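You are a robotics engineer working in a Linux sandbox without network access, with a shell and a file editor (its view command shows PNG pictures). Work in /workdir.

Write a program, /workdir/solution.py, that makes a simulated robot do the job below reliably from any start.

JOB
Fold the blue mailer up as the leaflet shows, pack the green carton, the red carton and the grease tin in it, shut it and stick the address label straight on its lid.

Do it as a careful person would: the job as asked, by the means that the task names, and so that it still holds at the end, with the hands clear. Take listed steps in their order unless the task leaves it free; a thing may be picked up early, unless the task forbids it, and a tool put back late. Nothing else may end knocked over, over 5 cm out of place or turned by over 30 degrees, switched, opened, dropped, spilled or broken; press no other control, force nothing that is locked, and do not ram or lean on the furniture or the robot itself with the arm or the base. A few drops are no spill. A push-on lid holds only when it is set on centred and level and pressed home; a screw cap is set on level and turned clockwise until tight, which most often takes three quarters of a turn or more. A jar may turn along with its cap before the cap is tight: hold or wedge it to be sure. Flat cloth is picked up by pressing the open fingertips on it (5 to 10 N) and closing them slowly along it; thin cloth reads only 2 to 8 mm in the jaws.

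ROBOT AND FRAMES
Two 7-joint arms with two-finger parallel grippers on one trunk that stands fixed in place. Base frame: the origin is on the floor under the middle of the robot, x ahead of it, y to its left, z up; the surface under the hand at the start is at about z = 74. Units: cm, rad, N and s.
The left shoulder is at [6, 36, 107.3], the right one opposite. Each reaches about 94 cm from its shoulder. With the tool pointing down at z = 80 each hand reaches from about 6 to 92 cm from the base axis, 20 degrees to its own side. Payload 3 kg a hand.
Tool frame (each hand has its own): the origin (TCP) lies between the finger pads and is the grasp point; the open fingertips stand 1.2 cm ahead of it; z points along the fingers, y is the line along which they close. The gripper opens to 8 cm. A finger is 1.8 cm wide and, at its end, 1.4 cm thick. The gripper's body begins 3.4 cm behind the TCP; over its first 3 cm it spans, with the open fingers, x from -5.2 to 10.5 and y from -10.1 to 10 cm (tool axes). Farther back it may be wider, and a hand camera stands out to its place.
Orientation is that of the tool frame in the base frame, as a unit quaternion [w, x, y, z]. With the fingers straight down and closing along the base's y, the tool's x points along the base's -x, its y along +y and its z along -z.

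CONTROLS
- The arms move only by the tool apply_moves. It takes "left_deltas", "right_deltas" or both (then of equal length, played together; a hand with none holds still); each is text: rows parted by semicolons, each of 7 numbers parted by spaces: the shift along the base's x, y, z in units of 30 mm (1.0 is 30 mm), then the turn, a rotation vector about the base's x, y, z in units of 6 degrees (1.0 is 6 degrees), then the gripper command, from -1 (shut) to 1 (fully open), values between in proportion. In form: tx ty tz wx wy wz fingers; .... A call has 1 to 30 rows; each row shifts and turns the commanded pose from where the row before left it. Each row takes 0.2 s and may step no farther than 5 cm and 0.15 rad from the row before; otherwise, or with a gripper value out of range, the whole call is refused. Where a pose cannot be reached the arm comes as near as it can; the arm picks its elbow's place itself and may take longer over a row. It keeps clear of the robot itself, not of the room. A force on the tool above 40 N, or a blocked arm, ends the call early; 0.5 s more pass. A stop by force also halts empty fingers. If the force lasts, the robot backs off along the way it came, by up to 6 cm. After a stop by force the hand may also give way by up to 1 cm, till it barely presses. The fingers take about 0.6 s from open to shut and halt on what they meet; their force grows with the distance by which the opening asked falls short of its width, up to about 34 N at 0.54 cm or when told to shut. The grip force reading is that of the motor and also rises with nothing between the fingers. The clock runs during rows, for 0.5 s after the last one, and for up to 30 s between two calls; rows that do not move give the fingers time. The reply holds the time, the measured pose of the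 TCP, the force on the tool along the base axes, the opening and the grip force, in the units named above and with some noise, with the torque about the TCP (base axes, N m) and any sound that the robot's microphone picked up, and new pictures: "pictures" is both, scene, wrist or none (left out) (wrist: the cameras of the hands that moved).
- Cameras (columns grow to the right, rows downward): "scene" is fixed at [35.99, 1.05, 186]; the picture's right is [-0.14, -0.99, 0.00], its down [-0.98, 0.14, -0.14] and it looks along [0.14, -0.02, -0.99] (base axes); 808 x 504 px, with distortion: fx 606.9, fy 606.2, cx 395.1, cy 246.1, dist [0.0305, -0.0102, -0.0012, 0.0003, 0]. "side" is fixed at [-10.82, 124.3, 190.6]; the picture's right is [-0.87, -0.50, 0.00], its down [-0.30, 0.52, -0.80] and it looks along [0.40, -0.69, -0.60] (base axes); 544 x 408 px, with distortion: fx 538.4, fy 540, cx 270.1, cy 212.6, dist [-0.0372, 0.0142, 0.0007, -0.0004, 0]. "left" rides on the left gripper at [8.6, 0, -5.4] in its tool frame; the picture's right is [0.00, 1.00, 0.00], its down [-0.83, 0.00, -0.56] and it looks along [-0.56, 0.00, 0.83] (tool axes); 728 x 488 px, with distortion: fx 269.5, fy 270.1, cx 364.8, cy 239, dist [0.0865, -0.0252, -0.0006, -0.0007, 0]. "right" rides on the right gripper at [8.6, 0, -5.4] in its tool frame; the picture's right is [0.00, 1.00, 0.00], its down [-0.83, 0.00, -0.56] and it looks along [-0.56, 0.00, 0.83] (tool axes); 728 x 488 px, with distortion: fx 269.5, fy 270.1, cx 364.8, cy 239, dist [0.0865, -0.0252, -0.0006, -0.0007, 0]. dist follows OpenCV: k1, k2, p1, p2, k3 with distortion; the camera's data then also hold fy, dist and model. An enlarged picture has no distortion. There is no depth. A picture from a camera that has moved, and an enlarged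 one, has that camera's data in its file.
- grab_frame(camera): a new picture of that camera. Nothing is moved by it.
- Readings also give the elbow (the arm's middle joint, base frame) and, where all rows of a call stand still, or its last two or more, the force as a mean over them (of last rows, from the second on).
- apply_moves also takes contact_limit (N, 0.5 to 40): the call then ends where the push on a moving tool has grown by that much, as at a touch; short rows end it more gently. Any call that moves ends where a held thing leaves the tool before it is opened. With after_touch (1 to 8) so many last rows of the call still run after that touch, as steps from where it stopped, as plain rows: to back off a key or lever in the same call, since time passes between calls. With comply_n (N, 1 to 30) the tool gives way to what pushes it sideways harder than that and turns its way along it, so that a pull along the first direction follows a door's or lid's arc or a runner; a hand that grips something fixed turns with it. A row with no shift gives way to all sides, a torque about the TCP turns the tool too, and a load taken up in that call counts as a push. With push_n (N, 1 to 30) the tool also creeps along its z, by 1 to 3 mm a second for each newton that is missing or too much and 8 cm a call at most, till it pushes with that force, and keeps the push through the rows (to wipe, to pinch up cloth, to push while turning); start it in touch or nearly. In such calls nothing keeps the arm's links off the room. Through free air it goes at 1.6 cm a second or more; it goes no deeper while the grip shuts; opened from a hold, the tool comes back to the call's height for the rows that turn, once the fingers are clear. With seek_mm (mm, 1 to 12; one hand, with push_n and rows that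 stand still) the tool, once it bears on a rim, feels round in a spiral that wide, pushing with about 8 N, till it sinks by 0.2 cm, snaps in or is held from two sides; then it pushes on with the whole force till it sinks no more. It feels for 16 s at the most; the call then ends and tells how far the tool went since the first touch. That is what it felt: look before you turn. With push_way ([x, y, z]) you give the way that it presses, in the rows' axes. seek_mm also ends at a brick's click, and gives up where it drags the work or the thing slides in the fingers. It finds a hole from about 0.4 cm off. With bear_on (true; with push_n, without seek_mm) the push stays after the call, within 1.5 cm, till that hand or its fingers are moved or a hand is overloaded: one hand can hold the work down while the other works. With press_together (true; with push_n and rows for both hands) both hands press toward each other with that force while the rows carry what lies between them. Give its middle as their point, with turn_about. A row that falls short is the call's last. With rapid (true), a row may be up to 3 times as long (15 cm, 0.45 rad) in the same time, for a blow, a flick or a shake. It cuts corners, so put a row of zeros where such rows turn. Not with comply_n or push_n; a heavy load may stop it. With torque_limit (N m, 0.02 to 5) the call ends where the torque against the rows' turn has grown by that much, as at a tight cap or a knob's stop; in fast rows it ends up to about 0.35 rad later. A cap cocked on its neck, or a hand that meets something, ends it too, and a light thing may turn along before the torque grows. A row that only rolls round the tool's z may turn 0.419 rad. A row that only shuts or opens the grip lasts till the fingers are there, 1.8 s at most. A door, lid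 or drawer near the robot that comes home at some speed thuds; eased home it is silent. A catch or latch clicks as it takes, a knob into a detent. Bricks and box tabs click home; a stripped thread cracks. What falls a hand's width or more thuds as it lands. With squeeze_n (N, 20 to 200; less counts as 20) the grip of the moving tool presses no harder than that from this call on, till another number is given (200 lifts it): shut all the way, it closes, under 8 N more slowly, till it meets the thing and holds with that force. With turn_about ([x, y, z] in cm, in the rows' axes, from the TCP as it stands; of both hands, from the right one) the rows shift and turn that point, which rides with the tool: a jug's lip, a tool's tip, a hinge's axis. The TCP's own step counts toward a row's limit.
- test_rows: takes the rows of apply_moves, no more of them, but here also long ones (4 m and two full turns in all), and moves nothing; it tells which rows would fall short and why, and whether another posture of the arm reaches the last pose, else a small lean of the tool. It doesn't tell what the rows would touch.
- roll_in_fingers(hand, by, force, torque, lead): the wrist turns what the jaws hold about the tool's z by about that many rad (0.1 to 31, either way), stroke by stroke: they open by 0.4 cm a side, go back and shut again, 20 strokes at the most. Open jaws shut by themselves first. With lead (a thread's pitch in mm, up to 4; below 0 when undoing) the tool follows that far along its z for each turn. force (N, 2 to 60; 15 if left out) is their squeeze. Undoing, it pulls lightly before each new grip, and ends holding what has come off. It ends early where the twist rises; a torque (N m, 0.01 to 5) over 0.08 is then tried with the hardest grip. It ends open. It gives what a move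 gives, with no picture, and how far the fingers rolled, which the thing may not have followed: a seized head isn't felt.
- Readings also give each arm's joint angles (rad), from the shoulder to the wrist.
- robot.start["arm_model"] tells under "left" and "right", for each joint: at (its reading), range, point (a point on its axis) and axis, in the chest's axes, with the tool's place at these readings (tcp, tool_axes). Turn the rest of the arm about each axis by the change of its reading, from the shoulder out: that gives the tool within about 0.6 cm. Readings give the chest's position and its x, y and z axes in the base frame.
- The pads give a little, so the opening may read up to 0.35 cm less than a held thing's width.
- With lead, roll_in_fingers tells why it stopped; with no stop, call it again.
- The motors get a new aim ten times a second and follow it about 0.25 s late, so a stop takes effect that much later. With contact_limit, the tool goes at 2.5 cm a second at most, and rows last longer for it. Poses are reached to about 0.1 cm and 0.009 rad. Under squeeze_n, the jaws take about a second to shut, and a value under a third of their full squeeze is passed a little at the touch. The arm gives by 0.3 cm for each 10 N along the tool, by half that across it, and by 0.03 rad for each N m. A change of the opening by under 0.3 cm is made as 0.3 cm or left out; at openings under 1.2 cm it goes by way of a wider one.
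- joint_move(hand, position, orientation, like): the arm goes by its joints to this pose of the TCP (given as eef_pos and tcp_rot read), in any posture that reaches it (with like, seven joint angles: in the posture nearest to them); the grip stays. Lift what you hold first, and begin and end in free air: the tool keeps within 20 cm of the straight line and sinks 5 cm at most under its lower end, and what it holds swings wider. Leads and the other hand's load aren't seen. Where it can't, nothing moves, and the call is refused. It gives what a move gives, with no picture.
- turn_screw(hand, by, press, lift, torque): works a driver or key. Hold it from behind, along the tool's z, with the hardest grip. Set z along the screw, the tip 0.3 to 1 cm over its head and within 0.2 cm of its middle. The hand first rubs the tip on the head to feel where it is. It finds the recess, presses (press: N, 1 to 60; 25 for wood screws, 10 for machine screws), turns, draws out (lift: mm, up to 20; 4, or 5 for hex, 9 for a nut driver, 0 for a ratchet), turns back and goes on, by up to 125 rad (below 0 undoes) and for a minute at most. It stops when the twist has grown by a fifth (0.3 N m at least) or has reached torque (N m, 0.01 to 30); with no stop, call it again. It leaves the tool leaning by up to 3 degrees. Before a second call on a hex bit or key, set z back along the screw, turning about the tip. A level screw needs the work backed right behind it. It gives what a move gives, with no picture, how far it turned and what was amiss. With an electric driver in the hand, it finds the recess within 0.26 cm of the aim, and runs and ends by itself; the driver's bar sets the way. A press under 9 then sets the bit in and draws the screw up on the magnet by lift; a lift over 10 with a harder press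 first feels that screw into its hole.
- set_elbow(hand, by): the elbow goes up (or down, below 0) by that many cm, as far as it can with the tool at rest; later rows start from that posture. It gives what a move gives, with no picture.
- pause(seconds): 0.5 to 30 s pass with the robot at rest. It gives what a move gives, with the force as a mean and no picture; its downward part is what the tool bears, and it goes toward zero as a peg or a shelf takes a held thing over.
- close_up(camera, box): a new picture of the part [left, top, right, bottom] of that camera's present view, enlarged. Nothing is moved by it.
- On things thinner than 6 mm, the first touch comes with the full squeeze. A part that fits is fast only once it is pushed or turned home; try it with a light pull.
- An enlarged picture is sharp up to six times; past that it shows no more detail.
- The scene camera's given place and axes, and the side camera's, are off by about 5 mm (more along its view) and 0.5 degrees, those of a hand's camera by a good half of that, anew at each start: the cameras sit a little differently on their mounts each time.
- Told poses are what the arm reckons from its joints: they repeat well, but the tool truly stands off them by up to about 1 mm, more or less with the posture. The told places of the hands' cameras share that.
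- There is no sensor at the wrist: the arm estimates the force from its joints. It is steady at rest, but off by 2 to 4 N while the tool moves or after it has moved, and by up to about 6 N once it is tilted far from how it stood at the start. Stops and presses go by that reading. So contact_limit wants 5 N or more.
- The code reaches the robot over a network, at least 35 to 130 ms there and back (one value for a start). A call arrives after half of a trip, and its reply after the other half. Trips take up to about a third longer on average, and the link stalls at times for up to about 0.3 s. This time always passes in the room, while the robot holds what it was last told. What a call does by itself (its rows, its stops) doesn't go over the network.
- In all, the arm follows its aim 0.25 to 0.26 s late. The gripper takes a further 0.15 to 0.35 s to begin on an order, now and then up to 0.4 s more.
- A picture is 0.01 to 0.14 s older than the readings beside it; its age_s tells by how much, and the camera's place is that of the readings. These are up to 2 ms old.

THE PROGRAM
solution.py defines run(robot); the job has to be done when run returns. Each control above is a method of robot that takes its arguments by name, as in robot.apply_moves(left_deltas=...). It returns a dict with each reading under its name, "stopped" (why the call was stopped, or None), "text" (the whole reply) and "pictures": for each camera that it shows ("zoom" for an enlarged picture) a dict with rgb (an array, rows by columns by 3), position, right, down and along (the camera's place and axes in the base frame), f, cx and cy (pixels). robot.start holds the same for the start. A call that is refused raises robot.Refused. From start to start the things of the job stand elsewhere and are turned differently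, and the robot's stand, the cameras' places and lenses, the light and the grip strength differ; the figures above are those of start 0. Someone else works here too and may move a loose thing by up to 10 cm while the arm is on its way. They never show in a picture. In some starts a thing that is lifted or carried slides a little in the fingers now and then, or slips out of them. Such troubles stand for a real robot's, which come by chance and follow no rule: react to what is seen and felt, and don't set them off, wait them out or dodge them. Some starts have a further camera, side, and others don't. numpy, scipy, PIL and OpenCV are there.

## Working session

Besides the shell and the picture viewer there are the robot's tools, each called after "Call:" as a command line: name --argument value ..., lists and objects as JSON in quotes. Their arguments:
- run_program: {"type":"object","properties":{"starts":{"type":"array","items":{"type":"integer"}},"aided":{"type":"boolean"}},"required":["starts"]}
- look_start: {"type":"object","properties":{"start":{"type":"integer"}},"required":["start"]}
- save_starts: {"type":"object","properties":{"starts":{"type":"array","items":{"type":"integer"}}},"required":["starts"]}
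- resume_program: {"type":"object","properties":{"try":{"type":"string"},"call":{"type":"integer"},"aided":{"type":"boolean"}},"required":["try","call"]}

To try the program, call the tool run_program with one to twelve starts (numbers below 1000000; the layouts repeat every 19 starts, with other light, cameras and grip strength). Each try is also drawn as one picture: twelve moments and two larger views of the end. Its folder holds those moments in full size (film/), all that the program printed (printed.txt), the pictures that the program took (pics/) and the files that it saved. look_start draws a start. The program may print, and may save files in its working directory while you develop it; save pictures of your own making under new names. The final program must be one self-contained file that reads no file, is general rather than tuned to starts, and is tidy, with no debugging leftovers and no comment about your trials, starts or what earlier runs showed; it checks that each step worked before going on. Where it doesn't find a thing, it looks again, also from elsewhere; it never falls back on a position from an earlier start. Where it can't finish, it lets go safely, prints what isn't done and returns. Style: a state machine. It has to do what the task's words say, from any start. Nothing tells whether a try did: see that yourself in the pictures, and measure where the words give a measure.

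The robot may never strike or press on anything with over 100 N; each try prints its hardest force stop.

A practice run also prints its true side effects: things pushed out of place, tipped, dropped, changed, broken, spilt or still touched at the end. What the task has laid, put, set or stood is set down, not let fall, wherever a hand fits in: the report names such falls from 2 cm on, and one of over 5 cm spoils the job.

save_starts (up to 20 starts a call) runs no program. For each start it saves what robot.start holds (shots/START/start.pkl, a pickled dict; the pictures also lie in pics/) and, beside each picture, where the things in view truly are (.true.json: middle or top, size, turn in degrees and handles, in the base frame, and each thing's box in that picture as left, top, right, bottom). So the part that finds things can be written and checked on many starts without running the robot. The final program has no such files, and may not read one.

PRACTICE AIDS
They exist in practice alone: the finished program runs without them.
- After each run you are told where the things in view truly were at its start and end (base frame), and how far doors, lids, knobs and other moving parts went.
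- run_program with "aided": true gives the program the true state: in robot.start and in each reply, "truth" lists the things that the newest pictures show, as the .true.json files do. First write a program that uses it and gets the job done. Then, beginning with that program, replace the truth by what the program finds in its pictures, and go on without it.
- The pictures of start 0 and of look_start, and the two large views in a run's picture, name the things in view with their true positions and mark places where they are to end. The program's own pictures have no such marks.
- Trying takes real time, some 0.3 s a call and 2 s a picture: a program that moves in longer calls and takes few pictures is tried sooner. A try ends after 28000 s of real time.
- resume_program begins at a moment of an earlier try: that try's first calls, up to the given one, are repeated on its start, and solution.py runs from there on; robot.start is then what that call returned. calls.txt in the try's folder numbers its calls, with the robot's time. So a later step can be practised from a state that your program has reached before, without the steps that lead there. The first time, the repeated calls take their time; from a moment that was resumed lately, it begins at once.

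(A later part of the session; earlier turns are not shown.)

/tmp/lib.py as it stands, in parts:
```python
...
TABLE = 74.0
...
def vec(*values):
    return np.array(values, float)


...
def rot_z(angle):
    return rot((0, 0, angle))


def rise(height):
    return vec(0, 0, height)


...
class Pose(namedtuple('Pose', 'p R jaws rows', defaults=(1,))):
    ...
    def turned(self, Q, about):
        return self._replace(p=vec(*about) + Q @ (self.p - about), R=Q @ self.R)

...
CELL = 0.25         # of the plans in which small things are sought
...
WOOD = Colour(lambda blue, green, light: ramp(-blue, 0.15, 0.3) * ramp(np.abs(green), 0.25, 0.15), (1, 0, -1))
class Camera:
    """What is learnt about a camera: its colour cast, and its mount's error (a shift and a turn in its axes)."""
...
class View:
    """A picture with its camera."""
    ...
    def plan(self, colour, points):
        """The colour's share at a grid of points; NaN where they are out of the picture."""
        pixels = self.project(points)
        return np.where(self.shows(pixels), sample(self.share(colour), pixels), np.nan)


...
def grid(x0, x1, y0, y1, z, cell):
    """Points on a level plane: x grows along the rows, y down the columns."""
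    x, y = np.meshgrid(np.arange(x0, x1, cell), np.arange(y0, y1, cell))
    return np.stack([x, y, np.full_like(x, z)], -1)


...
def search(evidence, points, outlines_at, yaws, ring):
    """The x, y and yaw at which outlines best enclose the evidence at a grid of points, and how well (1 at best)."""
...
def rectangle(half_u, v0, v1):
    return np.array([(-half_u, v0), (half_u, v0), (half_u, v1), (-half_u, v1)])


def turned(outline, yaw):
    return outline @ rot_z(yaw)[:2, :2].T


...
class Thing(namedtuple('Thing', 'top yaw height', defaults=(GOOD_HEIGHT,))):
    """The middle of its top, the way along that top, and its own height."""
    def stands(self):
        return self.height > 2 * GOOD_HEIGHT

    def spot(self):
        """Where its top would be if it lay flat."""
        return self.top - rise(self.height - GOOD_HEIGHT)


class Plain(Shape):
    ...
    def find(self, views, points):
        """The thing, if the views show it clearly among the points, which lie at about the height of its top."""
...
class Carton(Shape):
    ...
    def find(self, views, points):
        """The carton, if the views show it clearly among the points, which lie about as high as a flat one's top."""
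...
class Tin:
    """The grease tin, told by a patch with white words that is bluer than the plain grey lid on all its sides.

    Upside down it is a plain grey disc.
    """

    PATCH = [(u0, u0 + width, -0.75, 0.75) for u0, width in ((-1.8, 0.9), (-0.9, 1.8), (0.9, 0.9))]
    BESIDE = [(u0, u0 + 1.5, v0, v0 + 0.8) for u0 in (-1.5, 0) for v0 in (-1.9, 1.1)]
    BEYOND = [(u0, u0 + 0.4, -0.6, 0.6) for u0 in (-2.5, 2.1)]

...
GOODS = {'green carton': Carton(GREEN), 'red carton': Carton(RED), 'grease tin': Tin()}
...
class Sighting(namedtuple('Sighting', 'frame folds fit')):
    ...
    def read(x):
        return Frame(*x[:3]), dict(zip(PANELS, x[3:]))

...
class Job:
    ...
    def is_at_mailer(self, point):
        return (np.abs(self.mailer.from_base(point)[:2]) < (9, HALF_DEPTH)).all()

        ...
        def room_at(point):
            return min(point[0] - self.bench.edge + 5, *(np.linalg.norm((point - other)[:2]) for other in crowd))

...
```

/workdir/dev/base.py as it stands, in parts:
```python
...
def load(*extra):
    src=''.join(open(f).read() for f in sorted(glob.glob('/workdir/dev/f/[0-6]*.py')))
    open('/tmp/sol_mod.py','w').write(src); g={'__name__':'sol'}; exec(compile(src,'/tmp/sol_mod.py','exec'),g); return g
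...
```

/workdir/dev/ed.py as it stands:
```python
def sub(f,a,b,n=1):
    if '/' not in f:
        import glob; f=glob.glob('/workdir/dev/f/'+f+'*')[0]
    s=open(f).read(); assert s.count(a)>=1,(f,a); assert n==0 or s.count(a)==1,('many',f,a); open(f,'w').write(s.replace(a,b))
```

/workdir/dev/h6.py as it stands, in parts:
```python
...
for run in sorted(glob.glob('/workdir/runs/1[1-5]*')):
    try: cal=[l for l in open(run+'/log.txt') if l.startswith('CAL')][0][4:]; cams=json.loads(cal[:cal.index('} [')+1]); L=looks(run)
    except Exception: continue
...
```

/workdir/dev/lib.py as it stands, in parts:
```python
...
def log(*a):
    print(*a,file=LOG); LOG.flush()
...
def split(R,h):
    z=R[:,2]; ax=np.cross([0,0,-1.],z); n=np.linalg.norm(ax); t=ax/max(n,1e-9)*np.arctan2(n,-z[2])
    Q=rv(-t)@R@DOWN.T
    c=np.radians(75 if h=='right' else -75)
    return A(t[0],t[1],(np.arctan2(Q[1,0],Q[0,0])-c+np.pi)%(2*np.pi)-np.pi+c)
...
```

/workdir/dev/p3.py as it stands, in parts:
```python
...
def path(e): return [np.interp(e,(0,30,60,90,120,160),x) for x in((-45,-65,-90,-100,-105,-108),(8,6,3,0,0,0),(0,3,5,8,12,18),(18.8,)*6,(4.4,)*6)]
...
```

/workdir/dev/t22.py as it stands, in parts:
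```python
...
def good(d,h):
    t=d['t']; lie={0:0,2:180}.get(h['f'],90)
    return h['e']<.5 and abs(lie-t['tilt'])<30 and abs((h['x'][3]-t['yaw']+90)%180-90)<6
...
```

View /workdir/v/m1.png

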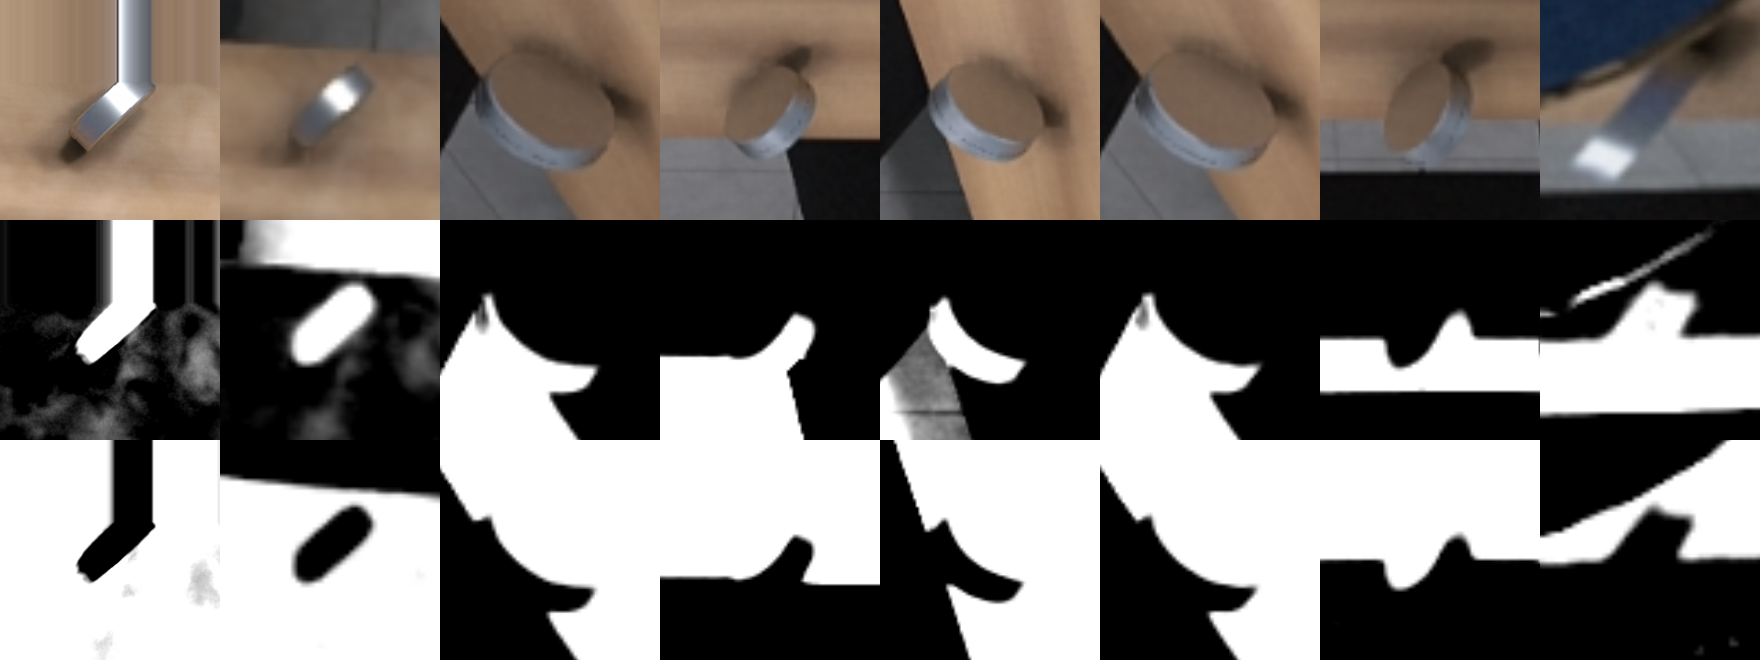

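```bash
cd /workdir/dev; cat > /tmp/e3.py <<'EOF'
import sys; sys.path.insert(0,'/workdir/dev')
from ed import sub
sub('32', '''    Upside down it is a plain grey disc.
''', '''    Upside down it is a plain grey disc; standing on its rim, it is from above a short strip amid bare wood.
''')
sub('32', '''        return thing or self.BOTTOM.find(views, points)
''', '''        return thing or self.BOTTOM.find(views, points) or self.find_on_rim(views[0], points)

    def find_on_rim(self, overhead, points):
        points = points * (1, 1, 0) + rise(TABLE + 4)
        evidence = 1 - np.nan_to_num(overhead.plan(WOOD, points))
        (x, y, yaw), score = search(evidence, points, lambda yaw: [turned(rectangle(2.4, -0.8, 0.8), yaw)],
                                    range(0, 180, 10), 1.5)
        return Thing(vec(x, y, TABLE + 5), yaw, 5.0) if score > 0.65 else None
''')
sub('60', '''        """Lays down a carton that has fallen on its edge, by a fingertip on its top; tells if it did stand."""
''', '''        """Lays down a thing that has fallen on its edge, by a fingertip on its top; tells if it did stand."""
''')
sub('60', '''        good = self.eyes.find(GOODS[name], good.spot(), ['left'])
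        stood = bool(good and good.stands())
        if stood:
            way = rot_z(good.yaw)[:, 1]
            way *= np.sign(way @ (self.mailer.origin - good.top)) * (1 if inside else -1)
''', '''        good = self.eyes.find(GOODS[name], good.spot(), ['left']) or good
        stood = good.stands()
        if stood:
            across = rot_z(good.yaw)[:, 1]
            way = (min if inside else max)(across, -across, key=lambda way: self.room_at(good.top + 3 * way))
''')
sub('60', '''        def room_at(point):
            return min(point[0] - self.bench.edge + 5, *(np.linalg.norm((point - other)[:2]) for other in crowd))

''', '')
sub('60', '''        crowd = [other.top for other in seen.values() if other] + [self.mailer.origin]
        if not good or self.is_at_mailer(good.top) or room_at(good.top) > 10:
            return 'pick'
        way = max((3 * rot_z(angle)[:, 0] for angle in range(0, 360, 20)), key=lambda way: room_at(good.top + way))
''', '''        crowd = [other.top for other in seen.values() if other]
        if not good or good.stands() or self.is_at_mailer(good.top) or self.room_at(good.top, crowd) > 10:
            return 'pick'
        way = max((3 * rot_z(angle)[:, 0] for angle in range(0, 360, 20)),
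                  key=lambda way: self.room_at(good.top + way, crowd))
''')
sub('60', '''    def tick_off(self, part):
''', '''    def room_at(self, point, crowd=()):
        """How far the point keeps from the table's edge, the mailer's middle and the points of the crowd."""
        return min(point[0] - self.bench.edge + 5,
                   *(np.linalg.norm((point - other)[:2]) for other in (self.mailer.origin, *crowd)))

    def tick_off(self, part):
''')
EOF
python3 /tmp/e3.py; cat f/[0-6]*.py > /tmp/lib.py; cat > /tmp/q.py <<'EOF'
import sys, json, glob, time; sys.path.insert(0,'/tmp')
import lib
from lib import *
from PIL import Image
np.set_printoptions(precision=2, suppress=True)
_s=lib.search; last=[0]
def s(*a):
    r=_s(*a); last[0]=r; return r
lib.search=s
for R in ['/workdir/runs/170_start104']+sorted(glob.glob('/workdir/runs/173_start*')):
    L=open(R+'/log.txt').read().split('\n'); cal=next(l for l in L if l.startswith('CAL'))[4:]; i=cal.index('} [')+1
    C=json.loads(cal[:i]); B=json.loads(cal[i:]); cam=Camera(); c=C['scene']; cam.cast,cam.mount=c[0],vec(*c[1:])
    table=grid(B[0]-4,B[1],-62,66,0,CELL)
    out=[]
    fs=sorted(glob.glob(R+'/pics/*_scene.png'))[:3]+sorted(glob.glob(R+'/pics/*_zoom.png'))[::4]
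    for f in fs:
        d=json.load(open(f[:-3]+'json')); d['rgb']=np.array(Image.open(f).convert('RGB')); v=View(d,cam)
        t=GOODS['grease tin'].find_on_rim(v,table)
        out.append((round(float(last[0][1]),2), f.split('/')[-1][:-4], np.round(last[0][0],1).tolist()))
    print(R[-8:], sorted(out,reverse=True)[:4])
EOF
python3 /tmp/q.py
```

```text
start104 [(0.77, '601_zoom', [34.2, 19.2, 140.0]), (0.75, '677_zoom', [34.2, 19.2, 130.0]), (0.75, '654_zoom', [34.2, 19.2, 130.0]), (0.75, '630_zoom', [34.2, 19.2, 130.0])]
start145 [(0.59, '002_scene', [69.2, 58.2, 60.0]), (0.5, '311_zoom', [64.0, 11.8, 90.0]), (0.47, '342_zoom', [64.7, 6.2, 90.0]), (0.46, '000_scene', [69.0, 38.5, 0.0])]
start146 [(0.57, '394_zoom', [56.7, -56.0, 120.0]), (0.57, '002_scene', [47.5, 57.8, 120.0]), (0.47, '280_zoom', [81.5, 35.5, 70.0]), (0.45, '000_scene', [54.7, 39.5, 90.0])]
start147 [(0.55, '346_zoom', [64.2, 14.0, 90.0]), (0.54, '153_zoom', [67.0, 18.2, 90.0]), (0.52, '269_zoom', [64.2, -13.2, 90.0]), (0.51, '002_scene', [70.5, 54.8, 50.0])]
start148 [(0.52, '200_zoom', [65.5, -15.0, 110.0]), (0.48, '278_zoom', [66.0, 12.2, 100.0]), (0.48, '218_zoom', [66.0, 12.2, 100.0]), (0.47, '306_zoom', [66.2, 12.2, 100.0])]
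start149 [(0.59, '002_scene', [76.8, 59.0, 50.0]), (0.57, '276_zoom', [55.8, 17.8, 90.0]), (0.53, '150_zoom', [67.8, 13.5, 70.0]), (0.52, '252_zoom', [65.5, 15.2, 70.0])]
start150 [(0.49, '271_zoom', [65.5, -13.5, 110.0]), (0.49, '211_zoom', [65.5, 13.8, 70.0]), (0.48, '229_zoom', [65.5, 13.8, 70.0]), (0.46, '289_zoom', [66.3, 13.5, 100.0])]
start151 [(0.53, '148_zoom', [68.7, 6.5, 80.0]), (0.52, '258_zoom', [65.5, 15.5, 80.0]), (0.52, '221_zoom', [65.5, 15.5, 80.0]), (0.49, '002_scene', [61.5, 60.2, 90.0])]
start152 [(0.58, '393_zoom', [48.7, -51.0, 60.0]), (0.53, '283_zoom', [54.7, 45.2, 150.0]), (0.45, '002_scene', [48.2, -52.8, 50.0]), (0.45, '000_scene', [43.0, 55.0, 80.0])]
start153 [(0.49, '152_zoom', [59.7, 5.0, 100.0]), (0.47, '206_zoom', [63.7, 23.0, 100.0]), (0.42, '309_zoom', [65.5, 12.0, 100.0]), (0.42, '250_zoom', [65.5, 12.0, 100.0])]
start154 [(0.65, '002_scene', [68.7, 61.5, 60.0]), (0.46, '352_zoom', [64.2, 13.0, 90.0]), (0.45, '399_zoom', [55.0, 12.8, 130.0]), (0.44, '382_zoom', [64.5, 9.0, 90.0])]
start155 [(0.45, '148_zoom', [63.9, 13.5, 100.0]), (0.43, '299_zoom', [50.9, 8.2, 90.0]), (0.42, '374_zoom', [50.9, 8.2, 90.0]), (0.42, '357_zoom', [50.7, 8.2, 90.0])]
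start156 [(0.67, '002_scene', [72.0, 61.8, 60.0]), (0.54, '147_zoom', [67.7, 8.5, 80.0]), (0.5, '260_zoom', [64.5, -11.5, 90.0]), (0.49, '302_zoom', [64.5, -11.5, 90.0])]
```

```bash
cd /workdir; ls dev dev/f; ls runs | tail -5; wc -l dev/f/*.py; cat dev/mk.sh
```

```text
dev:
b.sh
base.py
benches.pkl
c1.py
c2.py
c3.py
c4.py
c5.py
c6.py
c7.py
c_a.py
c_b.py
c_c.py
c_lab.py
c_lab2.py
c_lab3.py
d1.py
d2.py
e1.py
e10.py
e11.py
e12.py
e13.py
e14.py
e15.py
e16.py
e17.py
e18.py
e19.py
e2.py
e20.py
e21.py
e22.py
e23.py
e24.py
e25.py
e26.py
e27.py
e28.py
e29.py
e3.py
e30.py
e31.py
e32.py
e33.py
e34.py
e35.py
e36.py
e37.py
e38.py
e39.py
e4.py
e40.py
e5.py
e6.py
e7.py
e8.py
e9.py
ed.py
ev.sh
f
f_ctx10
f_ctx11
f_ctx14a
f_ctx14b
f_ctx17
f_ctx18
f_ctx19
f_ctx21
f_ctx22
fake.py
fallback1.py
final2.py
final3.py
final4.py
final5.py
final6.py
final7.py
final8.py
flip.pkl
g1.py
g2.py
g3.py
g4.py
g5.py
geo.py
geo1.py
h1.py
h2.py
h3.py
h4.py
h5.py
h6.py
hyp_green.pkl
hyp_red.pkl
k1.py
k10.py
k2.py
k3.py
k4.py
k5.py
k6.py
k7.py
k8.py
k9.py
kin.py
last.sh
lay.py
layouts.py
lg.sh
lh.sh
lib.py
looks.py
mk.sh
mont.py
old_30_eyes.py
p1.py
p2.py
p3.py
p4.py
p5.py
p6.py
plan.py
res.py
set_address.pkl
set_grease.pkl
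set_green.pkl
set_red.pkl
single.pkl
st.py
t1.py
t10.py
t11.py
t12.py
t13.py
t14.py
t15.py
t16.py
t17.py
t18.py
t19.py
t2.py
t20.py
t21.py
t22.py
t23.py
t24.py
t25.py
t26.py
t27.py
t28.py
t29.py
t3.py
t30.py
t4.py
t40.py
t41.py
t42.py
t5.py
t6.py
t7.py
t8.py
t9.py
tin_scores.pkl
tinset.py
vis.py

dev/f:
00_head.py
10_arms.py
20_card.py
30_sight.py
32_eyes.py
34_eyes.py
40_bench.py
50_moves.py
60_job.py
90_dev.py
91_truth.py
92_res.py
93_drop.py
94_stop.py
95_blind.py
x1.py
x2.py
x3.py
x4.py
x5.py
173_start152
173_start153
173_start154
173_start155
173_start156
   143 dev/f/00_head.py
   176 dev/f/10_arms.py
    87 dev/f/20_card.py
   286 dev/f/30_sight.py
   190 dev/f/32_eyes.py
   203 dev/f/34_eyes.py
    87 dev/f/40_bench.py
   189 dev/f/50_moves.py
   735 dev/f/60_job.py
    79 dev/f/90_dev.py
    55 dev/f/91_truth.py
    32 dev/f/92_res.py
    21 dev/f/93_drop.py
     1 dev/f/94_stop.py
    12 dev/f/95_blind.py
    17 dev/f/x1.py
    18 dev/f/x2.py
    17 dev/f/x3.py
    34 dev/f/x4.py
     7 dev/f/x5.py
  2389 total
#!/bin/bash
cd /workdir/dev/f; cat [0-6]*.py "$@" > /workdir/solution.py; python3 -m py_compile /workdir/solution.py
```

```bash
cd /workdir; cat dev/f/32_eyes.py; cat /tmp/q.py
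```

```text
# ---------------------------------------------------------------- what the things look like

def blank_shape():
    names, creases = list(PANELS), []
    for index, panel in enumerate(PANELS.values()):
        if panel.parent:
            way = np.abs(panel.outward[::-1])
            ends = panel.outline[np.abs((panel.outline - panel.hinge) @ panel.outward) < 0.01] @ way
            creases.append((index, names.index(panel.parent), panel.hinge + way * ends.mean(), way, np.ptp(ends) / 2))
    return Shape(BLUE, [panel.outline for panel in PANELS.values()], CARD, creases)


def mailer_placing(frame, folds):
    R, t = map(np.array, zip(*(placement(name, folds) for name in PANELS)))
    return frame.R @ R, frame.to_base(t)


def rectangle(half_u, v0, v1):
    return np.array([(-half_u, v0), (half_u, v0), (half_u, v1), (-half_u, v1)])


def turned(outline, yaw):
    return outline @ rot_z(yaw)[:2, :2].T


def stains(view, colour, points):
    """Where among the points the view has the colour, with the gaps that print leaves in it closed."""
    evidence = ramp(np.nan_to_num(view.plan(colour, points)), 0.5, 0.8)
    return cv2.morphologyEx(evidence, cv2.MORPH_CLOSE, np.ones((5, 5), np.uint8))


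GOOD_HEIGHT = 1.6
REACHES = (1, 0.6, 0.35, 0.2, 0.15)


class Thing(namedtuple('Thing', 'top yaw height', defaults=(GOOD_HEIGHT,))):
    """The middle of its top, the way along that top, and its own height."""

    def stands(self):
        return self.height > 2 * GOOD_HEIGHT

    def spot(self):
        """Where its top would be if it lay flat."""
        return self.top - rise(self.height - GOOD_HEIGHT)


class Plain(Shape):
    """A thing that is told by its level top of one colour."""

    def __init__(self, colour, outline, yaws):
        super().__init__(colour, [outline], spacing=0.25)
        self.yaws = yaws

    def find(self, views, points):
        """The thing, if the views show it clearly among the points, which lie at about the height of its top."""
        fits = []
        for view in views:
            (x, y, yaw), score = search(stains(view, self.colour, points), points,
                                        lambda yaw: [turned(self.rim[0], yaw)], self.yaws, 0.8)
            if score > 0.3:
                fits.append(fit(self, lambda x: (rot_z(x[3])[None], x[None, :3]), (x, y, points[0, 0, 2], yaw),
                                (1, 1, 0.7, 8), views, REACHES))
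        best = max(filter(self.is_clear, fits), key=Fit.merit, default=None)
        return best and Thing(best.x[:3], best.x[3])

    def is_clear(self, result):
        return result.clearest > 0.55 * len(self.rim[0])


class Carton(Shape):
    """A carton that is coloured but for half of its printed face. It may rest on any of its faces."""

    HALF = vec(4, 2.5, 0.73)
    FACES = [rot_x(angle) for angle in (0, 90, 180, 270)] + [rot_z(90) @ rot_y(angle) for angle in (90, 270)]

    def __init__(self, colour):
        halves = np.abs(self.FACES) @ self.HALF
        self.R = np.transpose(self.FACES, (0, 2, 1))
        self.t, self.heights = self.R[..., 2] * halves[:, 2:], 2 * halves[:, 2]
        super().__init__(colour, [rectangle(u, -v * (face > 0), v) for face, (u, v, _) in enumerate(halves)],
                         spacing=0.25)

    def placing(self, values, face):
        """With that face up, and its middle at the x, y and z of the values."""
        R = rot_z(values[3]) @ self.FACES[face]
        return R @ self.R, (self.t - self.t[face]) @ R.T + values[:3]

    def find(self, views, points):
        """The carton, if the views show it clearly among the points, which lie about as high as a flat one's top."""
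        spots = [(view, spot) for view in views for spot in self.spots(view, points)]
        if not spots:
            return None
        starts = [(face, max((self.guess(*spot, face) for spot in spots), key=lambda x: self.likeness(x, face, views)))
                  for face in range(6)]
        face_up = starts[0][1]                                  # its white half may as well lie on the other side
        starts.append((0, face_up + (*turned(vec(0, self.HALF[1]), face_up[3]), 0, 180)))
        best, thing = 0.0, None
        for face, values in starts:
            result = fit(self, lambda x: self.placing(x, face), values, (1, 1, 0.5, 8), views, REACHES)
            merit = result.merit() + 20 * self.likeness(result.x, face, views)
            if face == 0:
                merit += 50 + 200 * sum(self.legend(result.x, view) for view in views)
            if result.clearest > 45 and merit > best:
                best, thing = merit, Thing(result.x[:3], result.x[3], self.heights[face])
        return thing

    def spots(self, view, points):
        """The middles of the two largest stains that may be the carton."""
        _, _, stats, middles = cv2.connectedComponentsWithStats(np.uint8(stains(view, self.colour, points) > 0.5))
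        areas = stats[:, cv2.CC_STAT_AREA] * CELL ** 2
        likely = [index for index in np.argsort(-areas) if 4 < areas[index] < 150]
        return [points[int(row), int(column)] for column, row in middles[likely[:2]]]

    def guess(self, view, spot, face):
        """The values that best explain the stain at that spot, with that face up."""
        def outlines_at(yaw):
            rims = self.outlines(self.placing(vec(*spot[:2], top, yaw), face), view.position)
            return [cast(rim, view.position, spot[2]) - spot[:2] for rim in (rims if face else rims[:1])]

        top, points = spot[2] - GOOD_HEIGHT + self.heights[face], around(spot, 12)
        (x, y, yaw), _ = search(stains(view, self.colour, points), points, outlines_at, range(-180, 180, 10), 0.8)
        return vec(x, y, top, yaw)

    def legend(self, values, view):
        """How clearly (0 to 1) a view that is sharp enough shows the dark line of words on the white half."""
        def lightness(v):
            pixels = view.project(grid(-3.5, 2.45, v - 0.2, v + 0.25, 0, 0.1) @ rot_z(values[3]).T + values[:3])
            return np.log(sample(view.rgb, pixels).min(-1) + 8).mean(0).reshape(6, -1).mean(1)

        if view.cell_at(values[:3]) > 0.14:
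            return 0.0
        return ramp(max(np.median(np.minimum(lightness(v - 0.8), lightness(v + 0.55)) - lightness(v))
                        for v in (-1.2, -1, -0.8)), 0.03, 0.1)

    def likeness(self, values, face, views):
        return sum(max(cover(self, self.placing(values, face), [view], 0.4), 0) for view in views)


class Tin:
    """The grease tin, told by a patch with white words that is bluer than the plain grey lid on all its sides.

    Upside down it is a plain grey disc; standing on its rim, it is from above a short strip amid bare wood.
    """

    PATCH = [(u0, u0 + width, -0.75, 0.75) for u0, width in ((-1.8, 0.9), (-0.9, 1.8), (0.9, 0.9))]
    BESIDE = [(u0, u0 + 1.5, v0, v0 + 0.8) for u0 in (-1.5, 0) for v0 in (-1.9, 1.1)]
    BEYOND = [(u0, u0 + 0.4, -0.6, 0.6) for u0 in (-2.5, 2.1)]

    BOTTOM = Plain(GREY, np.array([turned(vec(2.5, 0), angle) for angle in range(0, 360, 30)]), yaws=[0])

    def find(self, views, points):
        best, thing = 0.17, None
        for view in views:
            pixels = view.project(points)
            tints = [sample(tint, pixels) for tint in view.tints]
            whole = cv2.erode(np.uint8(view.shows(pixels)), np.ones((int(5 / CELL),) * 2, np.uint8), borderValue=0)
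            for yaw in range(0, 180, 15):
                scores = self.likeness(*tints, yaw) * whole
                if scores.max() > best:
                    best, thing = scores.max(), Thing(points.reshape(-1, 3)[scores.argmax()], yaw)
        return thing or self.BOTTOM.find(views, points) or self.find_on_rim(views[0], points)

    def find_on_rim(self, overhead, points):
        points = points * (1, 1, 0) + rise(TABLE + 4)
        evidence = 1 - np.nan_to_num(overhead.plan(WOOD, points))
        (x, y, yaw), score = search(evidence, points, lambda yaw: [turned(rectangle(2.4, -0.8, 0.8), yaw)],
                                    range(0, 180, 10), 1.5)
        return Thing(vec(x, y, TABLE + 5), yaw, 5.0) if score > 0.65 else None

    def likeness(self, blue, green, light, yaw):
        def means(image, boxes):
            masks = [ramp(np.max([u0 - u, u - u1, v0 - v, v - v1], 0), CELL / 2, -CELL / 2) for u0, u1, v0, v1 in boxes]
            return np.array([cv2.filter2D(image, -1, mask / mask.sum()) for mask in masks])

        u, v = np.moveaxis(turned(grid(-3, 3 + CELL, -3, 3 + CELL, 0, CELL)[..., :2], -yaw), -1, 0)
        lid, whole = means(blue, self.BESIDE), [(-1.6, 1.6, -1.7, 1.7)]
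        contrast = means(blue, self.PATCH).min(0) - np.maximum(lid.max(0), means(blue, self.BEYOND).max(0))
        left, words, right = means(light, self.PATCH)
        faults = (np.ptp(lid, axis=0) - 0.15, -0.15 - lid.min(0), 2 * means(np.abs(green), whole)[0] - 0.2,
                  -0.8 - words, 0.08 + np.maximum(left, right) - words)
        return contrast - np.maximum(faults, 0).sum(0)


MAILER = blank_shape()
GOODS = {'green carton': Carton(GREEN), 'red carton': Carton(RED), 'grease tin': Tin()}
LABEL = Plain(WHITE, rectangle(3, -4, 4), yaws=range(-180, 0, 10))
BOARD = rectangle(6, -12.5, 12.5)
BOARD_TOP, FEEDER_TOP = 0.8, 7.5


import sys, json, glob, time; sys.path.insert(0,'/tmp')
import lib
from lib import *
from PIL import Image
np.set_printoptions(precision=2, suppress=True)
_s=lib.search; last=[0]
def s(*a):
    r=_s(*a); last[0]=r; return r
lib.search=s
for R in ['/workdir/runs/170_start104']+sorted(glob.glob('/workdir/runs/173_start*')):
    L=open(R+'/log.txt').read().split('\n'); cal=next(l for l in L if l.startswith('CAL'))[4:]; i=cal.index('} [')+1
    C=json.loads(cal[:i]); B=json.loads(cal[i:]); cam=Camera(); c=C['scene']; cam.cast,cam.mount=c[0],vec(*c[1:])
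    table=grid(B[0]-4,B[1],-62,66,0,CELL)
    out=[]
    fs=sorted(glob.glob(R+'/pics/*_scene.png'))[:3]+sorted(glob.glob(R+'/pics/*_zoom.png'))[::4]
    for f in fs:
        d=json.load(open(f[:-3]+'json')); d['rgb']=np.array(Image.open(f).convert('RGB')); v=View(d,cam)
        t=GOODS['grease tin'].find_on_rim(v,table)
        out.append((round(float(last[0][1]),2), f.split('/')[-1][:-4], np.round(last[0][0],1).tolist()))
    print(R[-8:], sorted(out,reverse=True)[:4])
```

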